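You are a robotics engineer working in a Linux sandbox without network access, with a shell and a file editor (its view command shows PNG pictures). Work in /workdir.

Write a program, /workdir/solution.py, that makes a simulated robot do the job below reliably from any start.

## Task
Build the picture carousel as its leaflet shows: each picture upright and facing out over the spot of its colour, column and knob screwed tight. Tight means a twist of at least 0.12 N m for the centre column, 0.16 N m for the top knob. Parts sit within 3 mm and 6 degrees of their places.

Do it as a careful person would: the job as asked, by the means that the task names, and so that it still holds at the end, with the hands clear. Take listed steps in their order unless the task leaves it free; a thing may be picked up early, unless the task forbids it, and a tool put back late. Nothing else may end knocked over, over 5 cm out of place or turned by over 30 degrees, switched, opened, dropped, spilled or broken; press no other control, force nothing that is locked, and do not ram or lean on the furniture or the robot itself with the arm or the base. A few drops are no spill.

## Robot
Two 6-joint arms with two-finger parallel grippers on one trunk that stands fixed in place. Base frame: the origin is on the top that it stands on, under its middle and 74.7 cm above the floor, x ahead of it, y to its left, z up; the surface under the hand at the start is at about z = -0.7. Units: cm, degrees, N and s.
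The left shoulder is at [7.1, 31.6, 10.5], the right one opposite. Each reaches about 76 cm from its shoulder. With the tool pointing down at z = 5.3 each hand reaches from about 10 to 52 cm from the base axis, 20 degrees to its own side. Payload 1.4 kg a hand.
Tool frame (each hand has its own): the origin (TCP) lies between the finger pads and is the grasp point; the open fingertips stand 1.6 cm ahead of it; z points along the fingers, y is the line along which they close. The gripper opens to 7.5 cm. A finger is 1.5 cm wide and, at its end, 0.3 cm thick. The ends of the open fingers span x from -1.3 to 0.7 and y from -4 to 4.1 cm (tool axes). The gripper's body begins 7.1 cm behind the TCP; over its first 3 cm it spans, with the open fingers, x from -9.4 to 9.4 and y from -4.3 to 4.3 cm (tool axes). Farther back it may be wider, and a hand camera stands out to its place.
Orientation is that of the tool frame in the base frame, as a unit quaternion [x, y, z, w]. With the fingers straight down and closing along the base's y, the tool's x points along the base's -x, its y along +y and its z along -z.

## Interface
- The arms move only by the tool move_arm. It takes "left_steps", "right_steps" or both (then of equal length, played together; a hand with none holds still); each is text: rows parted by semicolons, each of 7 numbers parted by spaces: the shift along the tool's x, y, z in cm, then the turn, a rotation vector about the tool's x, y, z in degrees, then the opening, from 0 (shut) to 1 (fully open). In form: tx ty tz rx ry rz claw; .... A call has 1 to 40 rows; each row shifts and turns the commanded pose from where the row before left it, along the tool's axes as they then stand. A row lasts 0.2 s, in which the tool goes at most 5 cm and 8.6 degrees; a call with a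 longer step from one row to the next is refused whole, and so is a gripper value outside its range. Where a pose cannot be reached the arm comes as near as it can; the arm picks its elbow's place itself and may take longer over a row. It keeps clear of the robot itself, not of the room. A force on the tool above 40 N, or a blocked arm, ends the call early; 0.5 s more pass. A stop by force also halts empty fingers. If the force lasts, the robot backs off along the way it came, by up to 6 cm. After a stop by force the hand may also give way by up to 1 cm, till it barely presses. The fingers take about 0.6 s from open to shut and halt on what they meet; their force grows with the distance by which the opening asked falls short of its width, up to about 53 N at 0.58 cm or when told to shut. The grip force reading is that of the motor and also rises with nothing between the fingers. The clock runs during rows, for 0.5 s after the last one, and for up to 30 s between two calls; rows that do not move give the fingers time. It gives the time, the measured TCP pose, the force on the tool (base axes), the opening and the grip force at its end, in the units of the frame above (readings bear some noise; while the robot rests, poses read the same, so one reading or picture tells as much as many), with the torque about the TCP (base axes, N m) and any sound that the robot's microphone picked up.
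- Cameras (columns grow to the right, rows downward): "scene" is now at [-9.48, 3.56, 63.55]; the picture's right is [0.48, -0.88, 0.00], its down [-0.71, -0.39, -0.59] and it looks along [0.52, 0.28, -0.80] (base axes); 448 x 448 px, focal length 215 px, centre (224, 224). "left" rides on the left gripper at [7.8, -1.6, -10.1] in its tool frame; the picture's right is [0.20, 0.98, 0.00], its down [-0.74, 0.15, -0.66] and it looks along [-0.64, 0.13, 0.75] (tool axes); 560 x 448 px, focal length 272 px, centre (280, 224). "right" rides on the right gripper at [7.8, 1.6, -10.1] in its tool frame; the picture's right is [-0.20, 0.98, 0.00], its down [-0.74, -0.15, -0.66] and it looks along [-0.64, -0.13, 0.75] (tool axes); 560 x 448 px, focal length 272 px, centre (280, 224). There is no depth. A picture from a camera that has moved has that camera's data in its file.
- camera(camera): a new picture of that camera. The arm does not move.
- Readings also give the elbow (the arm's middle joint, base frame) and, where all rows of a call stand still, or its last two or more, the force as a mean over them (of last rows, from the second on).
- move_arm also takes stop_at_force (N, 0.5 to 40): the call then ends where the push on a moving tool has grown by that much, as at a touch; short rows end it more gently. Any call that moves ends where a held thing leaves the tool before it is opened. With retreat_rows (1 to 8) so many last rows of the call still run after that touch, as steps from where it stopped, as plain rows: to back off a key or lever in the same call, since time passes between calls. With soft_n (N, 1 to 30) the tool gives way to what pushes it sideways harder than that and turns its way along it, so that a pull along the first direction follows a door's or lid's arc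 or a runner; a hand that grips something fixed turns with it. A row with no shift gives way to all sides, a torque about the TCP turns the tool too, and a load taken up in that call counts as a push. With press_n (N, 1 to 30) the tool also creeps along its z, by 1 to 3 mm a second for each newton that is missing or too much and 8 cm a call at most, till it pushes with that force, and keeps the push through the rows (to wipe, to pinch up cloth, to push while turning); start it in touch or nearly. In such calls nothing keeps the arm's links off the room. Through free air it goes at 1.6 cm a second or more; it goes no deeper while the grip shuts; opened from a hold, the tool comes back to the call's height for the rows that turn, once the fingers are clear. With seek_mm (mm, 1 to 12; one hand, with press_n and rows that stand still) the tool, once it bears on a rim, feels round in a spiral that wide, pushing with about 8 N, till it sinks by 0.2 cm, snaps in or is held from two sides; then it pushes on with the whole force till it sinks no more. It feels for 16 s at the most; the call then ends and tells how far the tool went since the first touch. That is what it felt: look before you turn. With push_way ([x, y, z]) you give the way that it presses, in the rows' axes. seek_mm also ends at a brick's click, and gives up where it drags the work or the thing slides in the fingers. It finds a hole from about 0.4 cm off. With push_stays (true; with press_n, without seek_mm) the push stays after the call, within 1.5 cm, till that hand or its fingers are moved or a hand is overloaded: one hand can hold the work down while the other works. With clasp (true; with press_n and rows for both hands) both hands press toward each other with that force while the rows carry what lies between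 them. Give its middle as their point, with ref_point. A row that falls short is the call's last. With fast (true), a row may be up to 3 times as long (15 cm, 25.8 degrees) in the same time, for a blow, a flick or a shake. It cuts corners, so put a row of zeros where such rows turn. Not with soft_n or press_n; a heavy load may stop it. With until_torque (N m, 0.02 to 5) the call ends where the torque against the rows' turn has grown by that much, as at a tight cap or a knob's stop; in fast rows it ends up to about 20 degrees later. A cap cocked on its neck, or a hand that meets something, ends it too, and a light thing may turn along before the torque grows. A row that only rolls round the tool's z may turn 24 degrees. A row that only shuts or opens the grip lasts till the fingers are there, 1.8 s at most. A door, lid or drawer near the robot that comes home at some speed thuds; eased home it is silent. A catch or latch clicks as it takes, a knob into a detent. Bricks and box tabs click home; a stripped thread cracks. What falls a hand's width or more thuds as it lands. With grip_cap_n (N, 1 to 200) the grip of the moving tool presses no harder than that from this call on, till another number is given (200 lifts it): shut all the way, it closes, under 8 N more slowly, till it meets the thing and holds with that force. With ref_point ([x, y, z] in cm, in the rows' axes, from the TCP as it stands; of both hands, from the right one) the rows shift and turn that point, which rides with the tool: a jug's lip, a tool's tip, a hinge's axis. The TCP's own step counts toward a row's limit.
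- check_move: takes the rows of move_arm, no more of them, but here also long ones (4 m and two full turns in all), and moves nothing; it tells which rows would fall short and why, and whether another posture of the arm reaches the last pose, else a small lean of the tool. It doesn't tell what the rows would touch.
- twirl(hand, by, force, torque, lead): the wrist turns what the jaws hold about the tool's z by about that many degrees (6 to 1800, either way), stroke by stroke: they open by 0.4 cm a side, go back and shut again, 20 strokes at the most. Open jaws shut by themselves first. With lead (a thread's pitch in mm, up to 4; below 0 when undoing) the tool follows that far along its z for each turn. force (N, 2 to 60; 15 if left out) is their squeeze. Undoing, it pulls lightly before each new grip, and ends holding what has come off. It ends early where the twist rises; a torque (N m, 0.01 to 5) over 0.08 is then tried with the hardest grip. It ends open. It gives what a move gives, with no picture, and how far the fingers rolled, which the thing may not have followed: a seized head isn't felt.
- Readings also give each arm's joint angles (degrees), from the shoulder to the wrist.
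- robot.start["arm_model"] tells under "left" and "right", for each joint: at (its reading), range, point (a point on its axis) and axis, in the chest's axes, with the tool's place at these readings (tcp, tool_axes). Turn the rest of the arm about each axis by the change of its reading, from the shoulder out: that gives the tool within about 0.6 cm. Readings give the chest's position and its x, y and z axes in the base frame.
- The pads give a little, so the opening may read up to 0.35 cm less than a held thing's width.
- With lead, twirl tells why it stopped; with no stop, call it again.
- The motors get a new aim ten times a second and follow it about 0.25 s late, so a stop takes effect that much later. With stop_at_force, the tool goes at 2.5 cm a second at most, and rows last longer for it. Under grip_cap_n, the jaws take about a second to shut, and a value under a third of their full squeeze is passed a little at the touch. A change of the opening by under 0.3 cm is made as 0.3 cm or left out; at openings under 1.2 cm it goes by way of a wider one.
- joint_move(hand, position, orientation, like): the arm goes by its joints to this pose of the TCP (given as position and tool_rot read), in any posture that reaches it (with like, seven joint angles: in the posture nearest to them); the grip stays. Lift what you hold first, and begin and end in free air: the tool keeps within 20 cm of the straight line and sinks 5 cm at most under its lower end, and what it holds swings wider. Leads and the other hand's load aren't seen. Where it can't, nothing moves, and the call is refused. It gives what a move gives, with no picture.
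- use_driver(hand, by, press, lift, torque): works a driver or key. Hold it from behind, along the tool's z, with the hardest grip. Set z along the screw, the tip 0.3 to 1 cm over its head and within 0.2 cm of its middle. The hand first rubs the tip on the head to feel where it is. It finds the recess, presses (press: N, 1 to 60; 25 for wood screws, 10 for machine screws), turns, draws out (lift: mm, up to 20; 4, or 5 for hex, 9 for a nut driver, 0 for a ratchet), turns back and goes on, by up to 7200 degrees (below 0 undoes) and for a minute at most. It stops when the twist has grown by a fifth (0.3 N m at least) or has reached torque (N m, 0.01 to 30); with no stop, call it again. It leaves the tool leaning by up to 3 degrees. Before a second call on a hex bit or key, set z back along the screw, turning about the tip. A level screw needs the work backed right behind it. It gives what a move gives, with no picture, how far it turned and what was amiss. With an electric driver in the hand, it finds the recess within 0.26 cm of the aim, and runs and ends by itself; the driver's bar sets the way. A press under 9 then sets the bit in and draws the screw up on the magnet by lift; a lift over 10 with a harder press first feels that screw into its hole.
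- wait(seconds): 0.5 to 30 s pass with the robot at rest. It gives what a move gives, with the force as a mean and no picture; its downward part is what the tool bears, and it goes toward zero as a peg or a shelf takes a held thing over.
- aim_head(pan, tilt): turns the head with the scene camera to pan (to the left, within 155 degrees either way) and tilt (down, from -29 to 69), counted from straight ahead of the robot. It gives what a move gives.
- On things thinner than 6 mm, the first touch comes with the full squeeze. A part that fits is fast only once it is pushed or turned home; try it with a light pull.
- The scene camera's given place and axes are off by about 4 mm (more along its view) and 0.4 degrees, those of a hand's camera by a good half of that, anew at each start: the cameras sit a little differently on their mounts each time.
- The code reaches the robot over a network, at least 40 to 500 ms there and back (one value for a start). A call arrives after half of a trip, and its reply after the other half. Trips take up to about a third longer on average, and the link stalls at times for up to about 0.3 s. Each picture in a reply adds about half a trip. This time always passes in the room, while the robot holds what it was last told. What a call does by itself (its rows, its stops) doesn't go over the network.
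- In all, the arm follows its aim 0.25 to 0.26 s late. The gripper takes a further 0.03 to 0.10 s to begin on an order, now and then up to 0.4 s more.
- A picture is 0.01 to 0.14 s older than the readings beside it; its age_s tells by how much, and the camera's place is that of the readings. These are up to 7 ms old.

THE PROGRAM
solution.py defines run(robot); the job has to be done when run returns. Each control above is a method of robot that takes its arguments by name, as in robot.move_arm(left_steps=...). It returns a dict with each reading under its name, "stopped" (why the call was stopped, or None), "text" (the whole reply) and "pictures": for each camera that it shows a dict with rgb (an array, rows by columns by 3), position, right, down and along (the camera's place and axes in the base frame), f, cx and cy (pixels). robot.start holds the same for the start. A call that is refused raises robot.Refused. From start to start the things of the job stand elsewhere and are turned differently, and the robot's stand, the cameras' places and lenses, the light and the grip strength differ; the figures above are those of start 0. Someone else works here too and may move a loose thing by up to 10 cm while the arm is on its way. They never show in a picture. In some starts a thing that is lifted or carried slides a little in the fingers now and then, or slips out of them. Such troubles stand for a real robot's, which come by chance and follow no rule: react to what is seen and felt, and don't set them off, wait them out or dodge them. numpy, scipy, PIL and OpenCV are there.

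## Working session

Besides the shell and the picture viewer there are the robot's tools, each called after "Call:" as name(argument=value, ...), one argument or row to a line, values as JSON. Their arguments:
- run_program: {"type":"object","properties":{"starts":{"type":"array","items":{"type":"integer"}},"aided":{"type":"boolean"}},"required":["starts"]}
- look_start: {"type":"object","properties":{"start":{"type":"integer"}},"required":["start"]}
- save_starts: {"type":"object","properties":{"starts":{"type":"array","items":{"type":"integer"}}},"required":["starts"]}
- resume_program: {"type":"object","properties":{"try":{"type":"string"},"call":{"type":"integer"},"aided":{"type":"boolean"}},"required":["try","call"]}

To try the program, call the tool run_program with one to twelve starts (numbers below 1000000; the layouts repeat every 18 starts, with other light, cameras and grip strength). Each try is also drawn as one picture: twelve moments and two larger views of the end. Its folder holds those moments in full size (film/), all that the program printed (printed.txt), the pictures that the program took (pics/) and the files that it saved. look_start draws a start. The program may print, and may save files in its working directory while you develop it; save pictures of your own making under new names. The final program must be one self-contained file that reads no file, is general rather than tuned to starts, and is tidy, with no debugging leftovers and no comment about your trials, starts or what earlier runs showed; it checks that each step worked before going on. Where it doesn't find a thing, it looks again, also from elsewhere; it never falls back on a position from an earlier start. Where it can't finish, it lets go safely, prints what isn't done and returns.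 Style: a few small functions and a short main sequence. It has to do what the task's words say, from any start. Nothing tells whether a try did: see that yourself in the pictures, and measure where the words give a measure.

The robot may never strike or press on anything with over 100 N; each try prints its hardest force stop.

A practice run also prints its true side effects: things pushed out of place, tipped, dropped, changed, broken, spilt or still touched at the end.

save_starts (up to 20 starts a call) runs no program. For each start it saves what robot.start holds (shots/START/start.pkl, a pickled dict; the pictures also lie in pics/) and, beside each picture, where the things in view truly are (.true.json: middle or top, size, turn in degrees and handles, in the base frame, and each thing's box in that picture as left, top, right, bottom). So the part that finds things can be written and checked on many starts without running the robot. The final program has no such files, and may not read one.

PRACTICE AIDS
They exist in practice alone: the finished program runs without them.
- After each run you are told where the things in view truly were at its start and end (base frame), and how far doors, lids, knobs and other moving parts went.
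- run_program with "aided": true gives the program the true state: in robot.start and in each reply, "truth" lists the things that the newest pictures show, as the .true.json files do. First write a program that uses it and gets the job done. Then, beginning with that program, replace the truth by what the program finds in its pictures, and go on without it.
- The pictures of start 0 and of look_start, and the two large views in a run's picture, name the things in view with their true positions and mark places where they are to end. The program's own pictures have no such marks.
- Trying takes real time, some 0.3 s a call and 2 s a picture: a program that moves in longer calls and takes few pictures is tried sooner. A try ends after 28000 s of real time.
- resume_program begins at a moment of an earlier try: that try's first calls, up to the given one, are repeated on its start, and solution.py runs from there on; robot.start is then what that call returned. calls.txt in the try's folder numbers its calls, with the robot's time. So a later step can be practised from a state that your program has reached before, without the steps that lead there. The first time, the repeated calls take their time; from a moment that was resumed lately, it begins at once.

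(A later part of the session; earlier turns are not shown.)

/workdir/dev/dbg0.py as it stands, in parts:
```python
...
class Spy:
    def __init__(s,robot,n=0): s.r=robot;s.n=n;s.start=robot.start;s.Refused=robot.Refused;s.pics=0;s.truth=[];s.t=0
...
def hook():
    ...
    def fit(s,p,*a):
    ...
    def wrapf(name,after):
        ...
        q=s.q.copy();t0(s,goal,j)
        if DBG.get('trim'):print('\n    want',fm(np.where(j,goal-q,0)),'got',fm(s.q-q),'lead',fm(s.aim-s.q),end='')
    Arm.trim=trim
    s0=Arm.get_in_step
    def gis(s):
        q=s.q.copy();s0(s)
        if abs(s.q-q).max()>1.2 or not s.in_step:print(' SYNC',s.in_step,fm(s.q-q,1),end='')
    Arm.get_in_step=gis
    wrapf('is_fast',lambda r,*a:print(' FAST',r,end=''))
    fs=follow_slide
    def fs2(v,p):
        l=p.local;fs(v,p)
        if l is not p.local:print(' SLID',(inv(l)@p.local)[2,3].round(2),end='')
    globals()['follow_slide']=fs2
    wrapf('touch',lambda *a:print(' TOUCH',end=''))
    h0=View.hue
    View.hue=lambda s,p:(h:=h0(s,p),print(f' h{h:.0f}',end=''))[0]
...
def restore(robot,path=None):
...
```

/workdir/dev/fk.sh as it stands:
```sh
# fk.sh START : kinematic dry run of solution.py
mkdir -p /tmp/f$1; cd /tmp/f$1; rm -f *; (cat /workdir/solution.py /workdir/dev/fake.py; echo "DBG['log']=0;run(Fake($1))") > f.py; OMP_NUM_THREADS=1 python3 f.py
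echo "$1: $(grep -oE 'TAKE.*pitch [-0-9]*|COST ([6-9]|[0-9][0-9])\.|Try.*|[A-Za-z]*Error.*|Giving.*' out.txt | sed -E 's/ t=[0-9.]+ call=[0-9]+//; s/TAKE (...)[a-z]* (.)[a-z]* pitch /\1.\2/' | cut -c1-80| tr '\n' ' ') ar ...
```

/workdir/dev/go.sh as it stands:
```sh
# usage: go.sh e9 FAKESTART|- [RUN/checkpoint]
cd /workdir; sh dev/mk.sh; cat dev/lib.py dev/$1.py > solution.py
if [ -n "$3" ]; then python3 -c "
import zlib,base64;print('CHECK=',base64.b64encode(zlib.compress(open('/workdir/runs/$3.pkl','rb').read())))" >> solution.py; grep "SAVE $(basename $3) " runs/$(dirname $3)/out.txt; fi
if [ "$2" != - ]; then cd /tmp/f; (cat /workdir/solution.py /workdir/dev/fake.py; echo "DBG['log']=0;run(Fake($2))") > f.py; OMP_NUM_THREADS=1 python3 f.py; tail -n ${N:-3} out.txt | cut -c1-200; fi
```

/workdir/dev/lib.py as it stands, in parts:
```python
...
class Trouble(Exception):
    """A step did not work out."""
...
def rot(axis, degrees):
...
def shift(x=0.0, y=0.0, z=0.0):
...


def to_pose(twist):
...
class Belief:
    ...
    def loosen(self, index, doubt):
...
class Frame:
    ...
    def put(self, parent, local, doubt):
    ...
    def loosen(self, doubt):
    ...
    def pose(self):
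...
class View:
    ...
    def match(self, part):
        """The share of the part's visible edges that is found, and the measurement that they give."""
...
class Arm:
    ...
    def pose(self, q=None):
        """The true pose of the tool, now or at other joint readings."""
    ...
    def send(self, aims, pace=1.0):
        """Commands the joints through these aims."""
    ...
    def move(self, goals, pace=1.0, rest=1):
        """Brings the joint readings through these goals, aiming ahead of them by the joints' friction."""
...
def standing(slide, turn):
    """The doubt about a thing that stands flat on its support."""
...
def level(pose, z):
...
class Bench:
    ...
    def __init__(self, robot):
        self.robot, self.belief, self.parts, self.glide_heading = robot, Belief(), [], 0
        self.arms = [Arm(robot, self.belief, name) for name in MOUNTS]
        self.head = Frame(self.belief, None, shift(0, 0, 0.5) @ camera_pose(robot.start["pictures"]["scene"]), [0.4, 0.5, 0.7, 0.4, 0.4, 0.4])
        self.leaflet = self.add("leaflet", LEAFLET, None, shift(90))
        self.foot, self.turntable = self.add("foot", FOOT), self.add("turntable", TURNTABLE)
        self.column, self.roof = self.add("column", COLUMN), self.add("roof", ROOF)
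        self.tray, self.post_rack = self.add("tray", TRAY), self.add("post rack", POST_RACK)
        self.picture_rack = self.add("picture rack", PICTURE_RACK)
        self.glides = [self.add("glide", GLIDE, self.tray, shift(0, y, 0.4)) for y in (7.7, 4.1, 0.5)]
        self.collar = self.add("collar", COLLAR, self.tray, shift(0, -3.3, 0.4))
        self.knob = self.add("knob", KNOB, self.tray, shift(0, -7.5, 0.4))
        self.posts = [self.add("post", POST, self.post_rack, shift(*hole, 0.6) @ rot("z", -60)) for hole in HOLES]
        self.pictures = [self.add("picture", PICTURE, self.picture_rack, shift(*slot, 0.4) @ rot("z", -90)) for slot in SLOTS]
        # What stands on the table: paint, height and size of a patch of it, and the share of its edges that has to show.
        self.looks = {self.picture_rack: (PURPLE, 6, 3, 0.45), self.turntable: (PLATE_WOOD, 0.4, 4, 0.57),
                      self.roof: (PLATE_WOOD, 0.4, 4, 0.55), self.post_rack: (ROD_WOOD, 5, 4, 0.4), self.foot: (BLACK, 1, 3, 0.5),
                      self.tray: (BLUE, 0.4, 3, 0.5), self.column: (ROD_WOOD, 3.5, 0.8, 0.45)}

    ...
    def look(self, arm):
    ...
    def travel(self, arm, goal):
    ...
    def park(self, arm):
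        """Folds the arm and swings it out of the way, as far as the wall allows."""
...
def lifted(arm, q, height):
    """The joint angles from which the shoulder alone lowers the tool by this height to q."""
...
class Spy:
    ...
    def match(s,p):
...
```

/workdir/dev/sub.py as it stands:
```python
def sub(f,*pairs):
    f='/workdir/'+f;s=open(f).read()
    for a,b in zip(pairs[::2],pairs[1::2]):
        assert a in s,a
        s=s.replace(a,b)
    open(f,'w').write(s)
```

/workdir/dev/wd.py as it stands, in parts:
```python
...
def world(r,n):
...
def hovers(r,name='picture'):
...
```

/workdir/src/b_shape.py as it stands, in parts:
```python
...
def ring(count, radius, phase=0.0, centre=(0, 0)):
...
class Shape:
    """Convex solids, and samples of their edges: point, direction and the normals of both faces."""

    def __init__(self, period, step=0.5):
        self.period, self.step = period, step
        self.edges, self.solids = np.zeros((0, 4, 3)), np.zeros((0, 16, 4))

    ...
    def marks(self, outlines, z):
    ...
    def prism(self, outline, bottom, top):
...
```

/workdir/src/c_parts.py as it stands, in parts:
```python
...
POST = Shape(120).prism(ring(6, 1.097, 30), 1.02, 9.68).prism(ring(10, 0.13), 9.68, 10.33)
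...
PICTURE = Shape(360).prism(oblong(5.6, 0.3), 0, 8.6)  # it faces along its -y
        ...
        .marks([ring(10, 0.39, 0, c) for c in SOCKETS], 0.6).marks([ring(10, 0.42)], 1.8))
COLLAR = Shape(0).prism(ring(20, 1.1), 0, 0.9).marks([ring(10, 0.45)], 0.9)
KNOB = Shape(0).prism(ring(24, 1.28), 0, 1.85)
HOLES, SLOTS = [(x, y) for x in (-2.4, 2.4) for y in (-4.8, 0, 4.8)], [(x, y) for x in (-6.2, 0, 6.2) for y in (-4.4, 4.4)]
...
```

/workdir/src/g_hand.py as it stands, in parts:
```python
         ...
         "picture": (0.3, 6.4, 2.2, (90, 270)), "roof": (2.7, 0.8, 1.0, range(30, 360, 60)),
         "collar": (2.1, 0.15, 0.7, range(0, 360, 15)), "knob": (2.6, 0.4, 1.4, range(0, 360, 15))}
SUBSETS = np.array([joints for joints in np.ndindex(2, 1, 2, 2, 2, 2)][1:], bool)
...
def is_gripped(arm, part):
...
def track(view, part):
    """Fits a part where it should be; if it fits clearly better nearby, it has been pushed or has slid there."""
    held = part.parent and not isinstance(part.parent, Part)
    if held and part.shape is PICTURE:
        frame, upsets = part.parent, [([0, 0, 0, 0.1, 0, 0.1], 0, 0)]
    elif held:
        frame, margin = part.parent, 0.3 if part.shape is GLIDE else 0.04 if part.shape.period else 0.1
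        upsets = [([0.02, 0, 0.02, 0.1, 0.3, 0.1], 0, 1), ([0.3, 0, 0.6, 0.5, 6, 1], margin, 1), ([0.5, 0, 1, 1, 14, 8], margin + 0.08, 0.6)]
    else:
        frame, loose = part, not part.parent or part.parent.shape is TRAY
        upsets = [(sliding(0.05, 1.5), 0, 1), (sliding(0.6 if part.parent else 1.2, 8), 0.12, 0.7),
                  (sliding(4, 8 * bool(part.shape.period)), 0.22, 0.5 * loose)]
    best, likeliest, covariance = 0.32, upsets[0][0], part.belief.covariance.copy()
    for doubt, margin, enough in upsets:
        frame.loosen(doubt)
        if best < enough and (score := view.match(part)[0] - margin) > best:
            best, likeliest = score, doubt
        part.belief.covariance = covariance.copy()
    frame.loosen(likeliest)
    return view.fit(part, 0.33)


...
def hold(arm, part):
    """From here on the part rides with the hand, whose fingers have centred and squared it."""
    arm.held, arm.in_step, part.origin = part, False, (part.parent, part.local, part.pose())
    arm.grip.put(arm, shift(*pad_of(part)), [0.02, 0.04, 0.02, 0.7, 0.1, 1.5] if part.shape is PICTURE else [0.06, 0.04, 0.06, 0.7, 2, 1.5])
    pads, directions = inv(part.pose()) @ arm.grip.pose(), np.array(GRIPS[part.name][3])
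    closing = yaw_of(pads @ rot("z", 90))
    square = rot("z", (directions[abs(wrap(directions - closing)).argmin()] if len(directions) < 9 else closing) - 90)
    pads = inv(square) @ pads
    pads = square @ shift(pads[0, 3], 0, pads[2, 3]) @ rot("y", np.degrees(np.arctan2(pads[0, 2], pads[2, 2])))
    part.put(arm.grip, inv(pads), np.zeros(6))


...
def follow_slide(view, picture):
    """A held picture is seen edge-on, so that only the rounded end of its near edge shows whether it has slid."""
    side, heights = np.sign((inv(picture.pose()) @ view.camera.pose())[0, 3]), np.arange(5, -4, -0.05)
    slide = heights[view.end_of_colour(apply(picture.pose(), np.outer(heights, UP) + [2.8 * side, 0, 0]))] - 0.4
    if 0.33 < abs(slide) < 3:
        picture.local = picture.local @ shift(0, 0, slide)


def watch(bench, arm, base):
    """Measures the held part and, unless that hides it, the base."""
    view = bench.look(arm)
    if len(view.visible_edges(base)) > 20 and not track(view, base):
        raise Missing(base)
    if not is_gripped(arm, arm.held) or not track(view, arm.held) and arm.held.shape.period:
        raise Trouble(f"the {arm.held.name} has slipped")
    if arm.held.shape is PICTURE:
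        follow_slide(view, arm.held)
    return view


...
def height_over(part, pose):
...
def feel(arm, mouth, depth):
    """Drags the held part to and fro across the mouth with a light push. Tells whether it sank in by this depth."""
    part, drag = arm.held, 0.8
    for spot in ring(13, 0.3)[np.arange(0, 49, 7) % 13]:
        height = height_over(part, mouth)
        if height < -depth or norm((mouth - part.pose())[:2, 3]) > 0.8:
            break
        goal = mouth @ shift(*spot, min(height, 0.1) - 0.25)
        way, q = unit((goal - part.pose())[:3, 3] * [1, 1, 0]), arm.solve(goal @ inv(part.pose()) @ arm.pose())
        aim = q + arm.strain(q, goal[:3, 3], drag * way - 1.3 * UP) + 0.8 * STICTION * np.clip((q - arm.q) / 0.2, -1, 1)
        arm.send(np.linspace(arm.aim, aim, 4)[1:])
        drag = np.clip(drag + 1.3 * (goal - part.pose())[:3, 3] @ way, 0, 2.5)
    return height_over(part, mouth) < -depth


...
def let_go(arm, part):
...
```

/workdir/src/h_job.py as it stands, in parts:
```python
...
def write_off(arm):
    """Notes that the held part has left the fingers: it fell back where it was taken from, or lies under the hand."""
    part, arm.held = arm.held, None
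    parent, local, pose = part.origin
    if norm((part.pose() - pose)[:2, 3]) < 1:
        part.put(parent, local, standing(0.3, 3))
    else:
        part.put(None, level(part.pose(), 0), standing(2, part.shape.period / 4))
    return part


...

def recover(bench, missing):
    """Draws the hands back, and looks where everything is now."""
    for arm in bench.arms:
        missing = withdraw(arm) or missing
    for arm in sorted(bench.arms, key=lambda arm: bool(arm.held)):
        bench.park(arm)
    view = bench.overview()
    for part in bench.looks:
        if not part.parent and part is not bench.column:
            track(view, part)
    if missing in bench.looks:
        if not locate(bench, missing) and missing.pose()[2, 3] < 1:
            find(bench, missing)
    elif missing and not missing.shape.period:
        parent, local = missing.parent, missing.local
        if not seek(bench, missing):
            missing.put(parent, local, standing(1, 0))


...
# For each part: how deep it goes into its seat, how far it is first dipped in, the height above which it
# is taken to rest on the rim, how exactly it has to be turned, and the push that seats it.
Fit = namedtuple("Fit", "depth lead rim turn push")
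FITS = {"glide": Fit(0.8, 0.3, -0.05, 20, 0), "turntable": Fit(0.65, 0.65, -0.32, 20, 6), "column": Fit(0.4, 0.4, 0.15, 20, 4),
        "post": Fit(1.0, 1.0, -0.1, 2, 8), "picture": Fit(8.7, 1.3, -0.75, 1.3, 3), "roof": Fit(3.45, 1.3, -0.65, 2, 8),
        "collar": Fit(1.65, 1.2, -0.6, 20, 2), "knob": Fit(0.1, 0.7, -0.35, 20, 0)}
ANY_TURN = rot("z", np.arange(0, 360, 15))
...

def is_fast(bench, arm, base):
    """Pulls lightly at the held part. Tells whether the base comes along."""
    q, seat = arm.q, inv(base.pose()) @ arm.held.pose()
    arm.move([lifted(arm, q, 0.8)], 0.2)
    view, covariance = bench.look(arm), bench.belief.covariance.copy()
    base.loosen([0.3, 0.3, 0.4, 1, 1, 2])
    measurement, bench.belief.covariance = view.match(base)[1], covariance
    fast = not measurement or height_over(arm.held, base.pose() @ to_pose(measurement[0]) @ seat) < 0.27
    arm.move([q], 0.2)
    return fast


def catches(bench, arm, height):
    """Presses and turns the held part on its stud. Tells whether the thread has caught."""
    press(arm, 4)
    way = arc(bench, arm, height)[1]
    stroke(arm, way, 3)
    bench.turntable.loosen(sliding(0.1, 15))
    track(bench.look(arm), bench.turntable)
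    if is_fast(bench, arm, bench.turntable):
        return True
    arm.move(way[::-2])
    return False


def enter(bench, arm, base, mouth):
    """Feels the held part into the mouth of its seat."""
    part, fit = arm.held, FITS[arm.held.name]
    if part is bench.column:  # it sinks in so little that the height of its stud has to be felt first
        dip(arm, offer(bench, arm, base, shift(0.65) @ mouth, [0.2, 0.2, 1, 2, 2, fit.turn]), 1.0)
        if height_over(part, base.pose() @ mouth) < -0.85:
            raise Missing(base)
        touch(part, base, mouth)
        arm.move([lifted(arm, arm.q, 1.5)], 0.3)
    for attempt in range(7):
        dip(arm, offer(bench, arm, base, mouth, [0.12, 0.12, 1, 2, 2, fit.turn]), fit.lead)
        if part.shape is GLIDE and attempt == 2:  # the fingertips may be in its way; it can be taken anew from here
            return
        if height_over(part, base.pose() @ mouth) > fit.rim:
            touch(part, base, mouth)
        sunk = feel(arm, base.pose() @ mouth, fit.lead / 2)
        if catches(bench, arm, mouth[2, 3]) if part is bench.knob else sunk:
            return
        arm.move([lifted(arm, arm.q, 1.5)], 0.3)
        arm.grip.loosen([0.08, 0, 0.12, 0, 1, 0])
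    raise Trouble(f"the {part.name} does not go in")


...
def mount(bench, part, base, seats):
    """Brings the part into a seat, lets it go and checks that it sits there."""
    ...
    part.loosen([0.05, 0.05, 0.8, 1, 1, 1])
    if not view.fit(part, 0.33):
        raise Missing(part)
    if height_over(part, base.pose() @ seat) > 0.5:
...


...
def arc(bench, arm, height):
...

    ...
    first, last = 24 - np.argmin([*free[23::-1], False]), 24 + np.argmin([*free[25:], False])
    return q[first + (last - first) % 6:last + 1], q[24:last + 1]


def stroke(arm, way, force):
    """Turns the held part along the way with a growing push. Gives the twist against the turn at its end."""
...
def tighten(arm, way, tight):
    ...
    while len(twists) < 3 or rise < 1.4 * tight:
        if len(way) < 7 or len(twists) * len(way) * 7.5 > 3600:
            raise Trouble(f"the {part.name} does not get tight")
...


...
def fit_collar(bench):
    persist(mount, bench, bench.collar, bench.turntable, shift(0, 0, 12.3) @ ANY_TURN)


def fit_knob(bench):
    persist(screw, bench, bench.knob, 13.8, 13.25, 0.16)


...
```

```bash
cd /workdir/dev; python3 - <<'E'
from hs import *
import time
rng=np.random.default_rng(0);V=[]
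for d in sorted(glob.glob('/workdir/runs/035*')):
    r=d.split('/')[-1]
    for n,_ in hovers(r,'post')[::3]:
        try:V.append((r,n,*world(r,n)))
        except FileNotFoundError:pass
for doubt in ([.2,.2,.3,3,3,2],[.15,.15,.2,2.5,2.5,1.5],[.3,.3,.4,4,4,3]):
  R=[];t0=time.time();rng=np.random.default_rng(0)
  for r,n,v,P in V:
    t=[p for p in P if p.name=='turntable'][0];T=getattr(t,'T0',t.pose());t.T0=T
    t.put(None,T,np.zeros(6))
    held=max([p for p in P if p.name=='post'],key=lambda p:p.pose()[2,3]);seat=level(inv(T)@held.pose(),.75)
    for p in P:
        if p is not t and p is not held and p.parent is None and norm((p.pose()-T)[:2,3])<7.5:p.put(t,inv(T)@p.pose(),np.zeros(6))
    a=np.degrees(np.arctan2(seat[1,3],seat[0,3]))+rng.choice([-30,30,0])
    for tip in (0,4.5,7.5):
        M=rot('z',a)@shift(2.1+(tip>5)*1.5)@rot('y',tip)@shift(-2.1-(tip>5)*1.5)@rot('z',-a+rng.normal()*2)
        t.put(None,T@inv(M),doubt);s,m=v.match(t)
        R.append((tip,s,(inv(T@seat)@t.pose()@to_pose(m[0])@seat)[2,3]))
  R=np.array(R);print(doubt,len(R),(time.time()-t0)/len(R))
  for tip in (0,4.5,7.5):x=R[R[:,0]==tip];print(tip,np.sort(x[:,1])[:4],np.sort(x[:,2])[[0,1,2,-3,-2,-1]])
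E
```

```text
[0.2, 0.2, 0.3, 3, 3, 2] 183 0.08149742168155524
0 [0.5  0.51 0.53 0.54] [-0.04 -0.03 -0.03  0.05  0.05  0.08]
4.5 [0.48 0.51 0.51 0.51] [-0.09 -0.04 -0.03  0.05  0.05  0.08]
7.5 [0.45 0.46 0.47 0.47] [-0.07 -0.05 -0.05  0.06  0.08  0.18]
[0.15, 0.15, 0.2, 2.5, 2.5, 1.5] 183 0.04029464330829558
0 [0.5  0.51 0.53 0.54] [-0.04 -0.03 -0.03  0.05  0.05  0.08]
4.5 [0.48 0.51 0.51 0.51] [-0.09 -0.04 -0.03  0.05  0.06  0.08]
7.5 [0.42 0.43 0.43 0.45] [-0.09 -0.07 -0.04  0.05  0.06  0.07]
[0.3, 0.3, 0.4, 4, 4, 3] 183 0.2900496727781869
0 [0.5  0.51 0.53 0.54] [-0.05 -0.03 -0.03  0.05  0.05  0.08]
4.5 [0.48 0.51 0.51 0.51] [-0.04 -0.03 -0.03  0.05  0.06  0.08]
7.5 [0.43 0.45 0.48 0.48] [-0.07 -0.04 -0.04  0.05  0.06  0.07]
```

```bash
cd /workdir/dev; python3 - <<'E'
from sub import sub
sub('src/b_shape.py','''    def __init__(self, period, step=0.5):
        self.period, self.step = period, step''','''    def __init__(self, period, step=0.5, least=0.33):
        self.period, self.step, self.least = period, step, least  # least: the share of its edges that a close view has to show''')
sub('src/c_parts.py','KNOB = Shape(0).prism(ring(24, 1.28), 0, 1.85)','KNOB = Shape(0, least=0.4).prism(ring(24, 1.29), 0.03, 1.8).marks([ring(24, 1.13)], 1.95)',
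'COLLAR = Shape(0)','COLLAR = Shape(0, least=0.46)')
sub('src/g_hand.py','return view.fit(part, 0.33)','return view.fit(part, part.shape.least)',
'"collar": (2.1, 0.15, 0.7,','"collar": (2.1, 0.05, 0.7,',
'(part.parent, part.local, part.pose())','(part.parent, part.local, arm.q)',
'if 0.33 < abs(slide) < 3:','if -3 < slide < -0.5:',
'not track(view, arm.held) and arm.held.shape.period:','not track(view, arm.held):',
'@ way, 0, 2.5)','@ way, 0, 2)')
sub('src/h_job.py','''    parent, local, pose = part.origin
    if norm((part.pose() - pose)[:2, 3]) < 1:''','''    parent, local, q = part.origin
    if norm((arm.pose() - arm.pose(q))[:2, 3]) < 1:''',
'''def recover(bench''','''def put_back(bench, arm):
    """Lays the held part back where it was taken from."""
    part, (parent, local, q) = arm.held, arm.held.origin
    bench.travel(arm, lifted(arm, q, 4))
    arm.move([q], 0.2)
    part.put(parent, local, standing(0.4, 0))
    let_go(arm, part)


def recover(bench''',
'''key=lambda arm: bool(arm.held)):
        bench.park(arm)''','''key=lambda arm: bool(arm.held)):
        if arm.held and not arm.held.shape.period:  # the small round parts turn easily in the fingers
            put_back(bench, arm)
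        bench.park(arm)''',
'''how exactly it has to be turned, and the push that seats it.
Fit = namedtuple("Fit", "depth lead rim turn push")
FITS = {"glide": Fit(0.8, 0.3, -0.05, 20, 0), "turntable": Fit(0.65, 0.65, -0.32, 20, 6), "column": Fit(0.4, 0.4, 0.15, 20, 4),
        "post": Fit(1.0, 1.0, -0.1, 2, 8), "picture": Fit(8.7, 1.3, -0.75, 1.3, 3), "roof": Fit(3.45, 1.3, -0.65, 2, 8),
        "collar": Fit(1.65, 1.2, -0.6, 20, 2), "knob": Fit(0.1, 0.7, -0.35, 20, 0)}''','''how exactly it has to be turned, the push that seats it, and how often it
# is offered by sight alone before it is felt in.
Fit = namedtuple("Fit", "depth lead rim turn push patience")
FITS = {"glide": Fit(0.8, 0.3, -0.05, 20, 0, 0), "turntable": Fit(0.65, 0.65, -0.32, 20, 6, 0),
        "column": Fit(0.4, 0.4, 0.15, 20, 4, 0), "post": Fit(1.0, 1.0, -0.1, 2, 8, 1),
        "picture": Fit(8.7, 1.3, -0.75, 1.3, 3, 6), "roof": Fit(3.45, 1.3, -0.65, 2, 8, 1),
        "collar": Fit(1.5, 1.2, -0.25, 20, 2, 2), "knob": Fit(0.1, 0.7, -0.35, 20, 0, 2)}''',
'shift(0, 0, 12.3) @ ANY_TURN','shift(0, 0, 12.45) @ ANY_TURN',
'''def is_fast(bench, arm, base):
    """Pulls lightly at the held part. Tells whether the base comes along."""
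    q, seat = arm.q, inv(base.pose()) @ arm.held.pose()
    arm.move([lifted(arm, q, 0.8)], 0.2)
    view, covariance = bench.look(arm), bench.belief.covariance.copy()
    base.loosen([0.3, 0.3, 0.4, 1, 1, 2])
    measurement, bench.belief.covariance = view.match(base)[1], covariance
    fast = not measurement or height_over(arm.held, base.pose() @ to_pose(measurement[0]) @ seat) < 0.27
''','''def seen_height(bench, arm, base, seat):
    """The held part's height over its seat as a new picture shows it, even while the base is lifted or tipped."""
    view = bench.look(arm)
    check_hold(view, arm)
    covariance = bench.belief.covariance.copy()
    base.loosen([0.2, 0.2, 0.3, 3, 3, 2])
    measurement, bench.belief.covariance = view.match(base)[1], covariance
    return height_over(arm.held, base.pose() @ to_pose(measurement[0] if measurement else np.zeros(6)) @ seat)


def is_fast(bench, arm, base):
    """Pulls lightly at the held part. Tells whether the base comes along."""
    arm.send([arm.q] * 2)
    q, seat = arm.q, inv(base.pose()) @ arm.held.pose()
    for lift in np.arange(0.6, 3, 0.2):
        arm.send([lifted(arm, q, lift)] * 2)
        if height_over(arm.held, base.pose() @ seat) > 0.42:
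            break
    fast = seen_height(bench, arm, base, seat) < 0.18
''',
'''def enter(bench''','''def has_entered(bench, arm, base, mouth):
    """Tells whether the held part is in. A post may have tipped the turntable instead, and the collar itself."""
    part, depth = arm.held, FITS[arm.held.name].lead / 2
    if part is bench.knob:
        return catches(bench, arm, mouth[2, 3])
    sunk = height_over(part, base.pose() @ mouth) < -depth
    if sunk and part.shape in (POST, COLLAR):
        check_hold(view := bench.look(arm), arm)
        return seen_height(view, part, base, mouth) < -depth
    return sunk


def enter(bench''',
'''def seen_height(bench, arm, base, seat):
    """The held part's height over its seat as a new picture shows it, even while the base is lifted or tipped."""
    view = bench.look(arm)
    check_hold(view, arm)
    covariance = bench.belief.covariance.copy()
    base.loosen([0.2, 0.2, 0.3, 3, 3, 2])
    measurement, bench.belief.covariance = view.match(base)[1], covariance
    return height_over(arm.held, base''','''def seen_height(view, part, base, seat):
    """The part's height over its seat as the picture shows it, even while the base is lifted or tipped."""
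    covariance = base.belief.covariance.copy()
    base.loosen([0.2, 0.2, 0.3, 3, 3, 2])
    measurement, base.belief.covariance = view.match(base)[1], covariance
    return height_over(part, base''',
'seen_height(bench, arm, base, seat) < 0.18','seen_height(bench.look(arm), arm.held, base, seat) < 0.18',
'stroke(arm, way, 3)\n    bench.turntable.loosen','stroke(arm, way, 6)\n    bench.turntable.loosen',
'''        sunk = feel(arm, base.pose() @ mouth, fit.lead / 2)
        if catches(bench, arm, mouth[2, 3]) if part is bench.knob else sunk:
''','''        if attempt >= fit.patience:
            feel(arm, base.pose() @ mouth, fit.lead / 2)
        if has_entered(bench, arm, base, mouth):
''',
'    if not view.fit(part, 0.33):\n        raise Missing','    if not view.fit(part, part.shape.least):\n        raise Missing',
'bench.knob, 13.8, 13.25','bench.knob, 13.85, 13.25')
sub('src/g_hand.py','''    if not is_gripped(arm, arm.held) or not track(view, arm.held):
        raise Trouble(f"the {arm.held.name} has slipped")
    if arm.held.shape is PICTURE:
        follow_slide(view, arm.held)
''','''    check_hold(view, arm)
''','''def watch(bench''','''def check_hold(view, arm):
    if not is_gripped(arm, arm.held) or not track(view, arm.held):
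        raise Trouble(f"the {arm.held.name} has slipped")
    if arm.held.shape is PICTURE:
        follow_slide(view, arm.held)


def watch(bench''',
'with a light push. Tells whether it sank in by this depth."""','with a light push, till it sinks in by this depth."""',
'''    return height_over(part, mouth) < -depth
''','')
sub('dev/dbg0.py',"    wrapf('is_fast',","    wrapf('seen_height',lambda r,*a:print(f' SEEN {r:.2f}',end=''))\n    wrapf('put_back',lambda r,*a:print(' PUTBACK',end=''))\n    wrapf('is_fast',")
E
cd ..; grep -n "least" dev/dbg0.py dev/fake.py; cat > dev/e14.py <<'E'
@guarded
def run(robot):
    b,_=restore(robot)
    try:fit_knob(b);print('The carousel is built.')
    except Trouble as t:print('Giving up',t)
E
sh dev/go.sh e13 -; sh dev/fk.sh 1;  sh dev/go.sh e14 - 035_start127/c767
```

```text
1: gli.l15 gli.r15 gli.r10 tur.l10 col.l10 col.l10 pos.l15 pos.l15 pos.l10 pos.l15 pos.l15 pos.l15 col.l10 col.l10 pic.l22 col.l10 pic.l18 col.l10 pic.l18 col.l10 pic.l18 col.l10 pic.l32 col.l10 pic.l18 roo.l15 col.r30 kno.r30  arcs  s 15 s 25 s 5 s 2 s 7
SAVE c767 call 767 t 1187.6
```

```bash
cd /workdir/dev; python3 - <<'E'
from sub import sub
sub('src/h_job.py','(last - first) % 6:','(last - first) % (int(arm.held.shape.period / 7.5) or 1):','len(way) < 7 or','len(way) < 4 or')
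E
cd ..; sh dev/go.sh e14 - 035_start127/c767
```

```text
SAVE c767 call 767 t 1187.6
```

Call:
resume_program(
  try="035_start127",
  call=767,
  aided=true,
)

```text
start 127: the program ran to its end; ended at 1532 s after 215 calls; force stops 0; side effects: none; picture: runs/036_start127/film.png
truly, at the start (base frame, cm): carousel foot middle [35.1, 10.1, 0.9], turned -65.0 degrees; nylon glide middle [44.6, -7.9, 0.4], turned 85.0 degrees; nylon glide middle [44.3, -11.5, 0.4], turned 85.0 degrees; turntable middle [30.6, 32.6, 1.7], turned -10.0 degrees; grooved post middle [47.9, 31.2, 5.2], turned -66.0 degrees; grooved post middle [47.3, 26.5, 5.2], turned -66.0 degrees; grooved post middle [46.8, 21.7, 5.2], turned -66.0 degrees; grooved post middle [52.6, 30.7, 5.2], turned -66.0 degrees; grooved post middle [52.1, 25.9, 5.2], turned -66.0 degrees; grooved post middle [51.6, 21.2, 5.2], turned -66.0 degrees; small red picture middle [29.3, -16.2, 4.2], turned -96.0 degrees; small yellow picture middle [24.2, -6.7, 4.2], turned -96.0 degrees; small green picture middle [36.5, -8.1, 4.2], turned -96.0 degrees; small blue picture middle [23.2, -15.5, 4.2], turned -96.0 degrees; small orange picture middle [35.5, -16.9, 4.2], turned -96.0 degrees; small purple picture middle [30.3, -7.4, 4.2], turned -96.0 degrees
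truly, at the end (base frame, cm): turntable middle [35.2, 10.1, 4.0], turned -147.0 degrees; grooved post middle [35.6, 3.5, 7.7], turned 153.0 degrees; grooved post middle [29.7, 6.5, 7.7], turned -147.0 degrees; grooved post middle [34.8, 16.7, 7.7], turned -147.0 degrees; grooved post middle [29.3, 13.1, 7.7], turned 153.0 degrees; grooved post middle [40.7, 13.7, 7.7], turned 154.0 degrees; small red picture middle [32.6, 5.0, 7.8], turned -27.0 degrees; small purple picture middle [29.5, 9.8, 7.8], turned -87.0 degrees; carousel roof middle [35.2, 10.1, 13.2], turned -147.0 degrees; brass collar middle [35.2, 10.1, 14.6], turned 76.0 degrees; top knob middle [35.2, 10.1, 16.0], turned -59.0 degrees; carousel leaflet middle [64.2, 4.4, 12.7], turned -96.0 degrees; fittings tray middle [44.2, -12.1, 0.1], turned -95.0 degrees; red wedge middle [26.5, -28.0, 1.0], turned -6.0 degrees; red wedge middle [37.4, -29.3, 1.0], turned -6.0 degrees
```

```bash
cd /workdir; cut -c1-700 runs/036_start127/out.txt | tail -14
```

```text
   hover (-.03 -.05 .94) (0 -1 -3) F 2 dip (.48 .32 .00) (0 -0 -3) F -1 (.48 .32 .00) (.48 .32 .00) TOUCH (.48 .32 .00) (.48 .27 .03) (.27 .16 .05) (-.41 -.39 -.00) (-.30 -.22 .00) (-.14 -.05 -.11) (-.21 -.07 -.11) feel (-.18 -.01 -.13) (-0 0 0) F -3
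   press (-.27 -.00 -.14) (-0 -0 0) F 5 s6/6/1:0.08
  #16 turntable 0.73  (.01 -.01 -.03) (-.01 -.14 .02) (.02 -.09 .05) (.00 -.11 .04) (-.01 -.08 .05) (-.01 -.12 .03) (-.00 -.17 .10) (-.02 -.17 .10) (-.02 -.14 .10) (-.03 -.16 .08) (-.01 -.17 .13) (-.02 -.19 .11) (.02 -.06 -.10) SEEN -0.10 FAST True s1/3/10:-0.04 s13/32/26:0.06 s13/32/26:0.09 s13/32/26:0.08 s13/32/26:0.09 s13/32/30:0.05 s13/32/26:0.05 s13/32/25:0.07 s13/32/27:0.08 s13/32/26:0.11 s13/32/27:0.11 s13/32/27:0.08 s13/32/27:0.09 s13/32/26:0.09 s13/32/26:0.08
   ! move_arm right hand out of reach, approached as far as the arm can: row 1 (row 1: the arm can't take that pose from this posture; short by 0.0 cm and 3.0 degrees)
  #18 turntable 0.69 (.1 .1 .0 .2 -.1 -1.7)Trying again, since the right arm was stopped.
 SYNC True (-.2 5.6 -14.6 7.2 .1 -.2)
  #19 picture rack 0.71 (-.1 .0 .4 .0 -.2 -.3), turntable 0.57 , post rack 0.77 , tray 0.86 (-.3 .2 .4 .0 -.1 .1)
TAKE knob t=1467.5 call=944 left pitch 15 [33, 15, 77, 74, 88, 2]
  #20 turntable 0.69 , knob 0.69 (-.1 .0 .2 -.0 .0 -.1) m4.5 m1.3 m0.9 m1.9 m0.2
  #21 turntable 0.76 , knob 0.68  m0.7
  #22 turntable 0.69 , knob 0.64 (-.2 .0 .2 .0 -.1 .1) pad 1.32 (-.08 -.06) gap 2.51 MOVED turntable (.0 .0 .0) -4 tilt 0 s10/3/1:0.07 s18/32/25:0.02 s18/32/26:0.04 s18/32/27:0.1 MOVED turntable (.0 .0 .0) -44 tilt 0 s18/32/25:0.35
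  #23 turntable 0.66 (.0 .0 -.1 -.0 -.1 15.4) ERR (.01 -.01 -.03) z 13.25 tilt 0 0
SAVE c982 call 982 t 1532.4
The carousel is built.
```

```bash
cd /workdir; cut -c1-520 runs/036_start127/out.txt | sed -n '2,25p' | sed -E 's/ \([-0-9.]+ [-0-9.]+ ([-0-9.]+)\) \([-0-9.]+ [-0-9.]+ ([-0-9.]*\.[0-9][0-9])\)/ \1 \2/g'; grep -o ' s13/3[0-9]/[-0-9]*:[-0-9.]*' runs/036_start127/out.txt | wc -l
```

```text
TAKE knob t=0 call=767 right pitch 30 [14, 10, 121, 17, 85, -6]
  #0 tray 0.61 (.2 -.1 .2 .3 -.4 -.0), knob 0.77  m1.3 m1.4 m0.6
  #1 tray 0.59 , knob 0.67  m0.7
  #2 tray 0.58 , knob 0.60  pad 1.16 (.01 .11) gap 2.52
  #3 knob 0.67 
  #4 turntable 0.84 , knob 0.74 
  #5 turntable 0.84 , knob 0.74  m6.1 m0.5
  #6 turntable 0.79 , knob 0.72  m0.6
   hover (-.09 -.13 1.06) (1 -2 -4) F -1 dip (.06 -.04 .02) (-0 -1 -4) F 1 .02 .02 TOUCH
   press (.05 -.04 .06) (-0 -1 -4) F 4 s5/6/4:0.02
  #7 turntable 0.77  .81 .75 SEEN 0.75 FAST False
  #9 turntable 0.77 , knob 0.73  m1.0 m1.5 m0.8 m1.7 m1.7
  #10 turntable 0.77 , knob 0.72  m1.6 m0.9 m0.7
  #11 turntable 0.78 , knob 0.70  m0.8
   hover (-.04 -.02 1.06) (0 -1 -4) F 1 dip (.09 .17 -.01) (-0 -0 -4) F 2 -.01 -.01 TOUCH
   press (.08 .16 .06) (-0 -0 -4) F 2 s5/6/3:0.07
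  #12 turntable 0.75  .01 .00 .00 .28 .29 .07 .04 .40 1.33 1.01 SEEN 1.01 FAST False
  #14 turntable 0.79 , knob 0.69  m1.8 m2.0 m1.7 m2.5 m3.0
  #15 turntable 0.78 , knob 0.69  m0.6
   hover (-.03 -.05 .94) (0 -1 -3) F 2 dip (.48 .32 .00) (0 -0 -3) F -1 .00 .00 TOUCH .00 .03 .05 -.00 .00 -.11 (-.21 -.07 -.11) feel (-.18 -.01 -.13) (-0 0 0) F -3
   press (-.27 -.00 -.14) (-0 -0 0) F 5 s6/6/1:0.08
  #16 turntable 0.73  -.03 .02 .05 .04 .05 .03 .10 .10 .10 .08 .13 .11 (.02 -.06 -.10) SEEN -0.10 FAST True s1/3/10:-0.04 s13/32/26:0.06 s13/32/26:0.09 s13/32/26:0.08 s13/32/26:0.09 s13/32/30:0.05 s13/32/26:0.05 s13/32/25:0.07 s13/32/27:0.08 s13/32/26:0.11 s13/32/27:0.11 s13/32/27:0.08 s13/32/27:0.09 s13/32/26:0.09 s13/32/26:0.08
   ! move_arm right hand out of reach, approached as far as the arm can: row 1 (row 1: the arm can't take that pose from this posture; short by 0.0 cm and 3.0 degrees)
  #18 turntable 0.69 (.1 .1 .0 .2 -.1 -1.7)Trying again, since the right arm was stopped.
14
```

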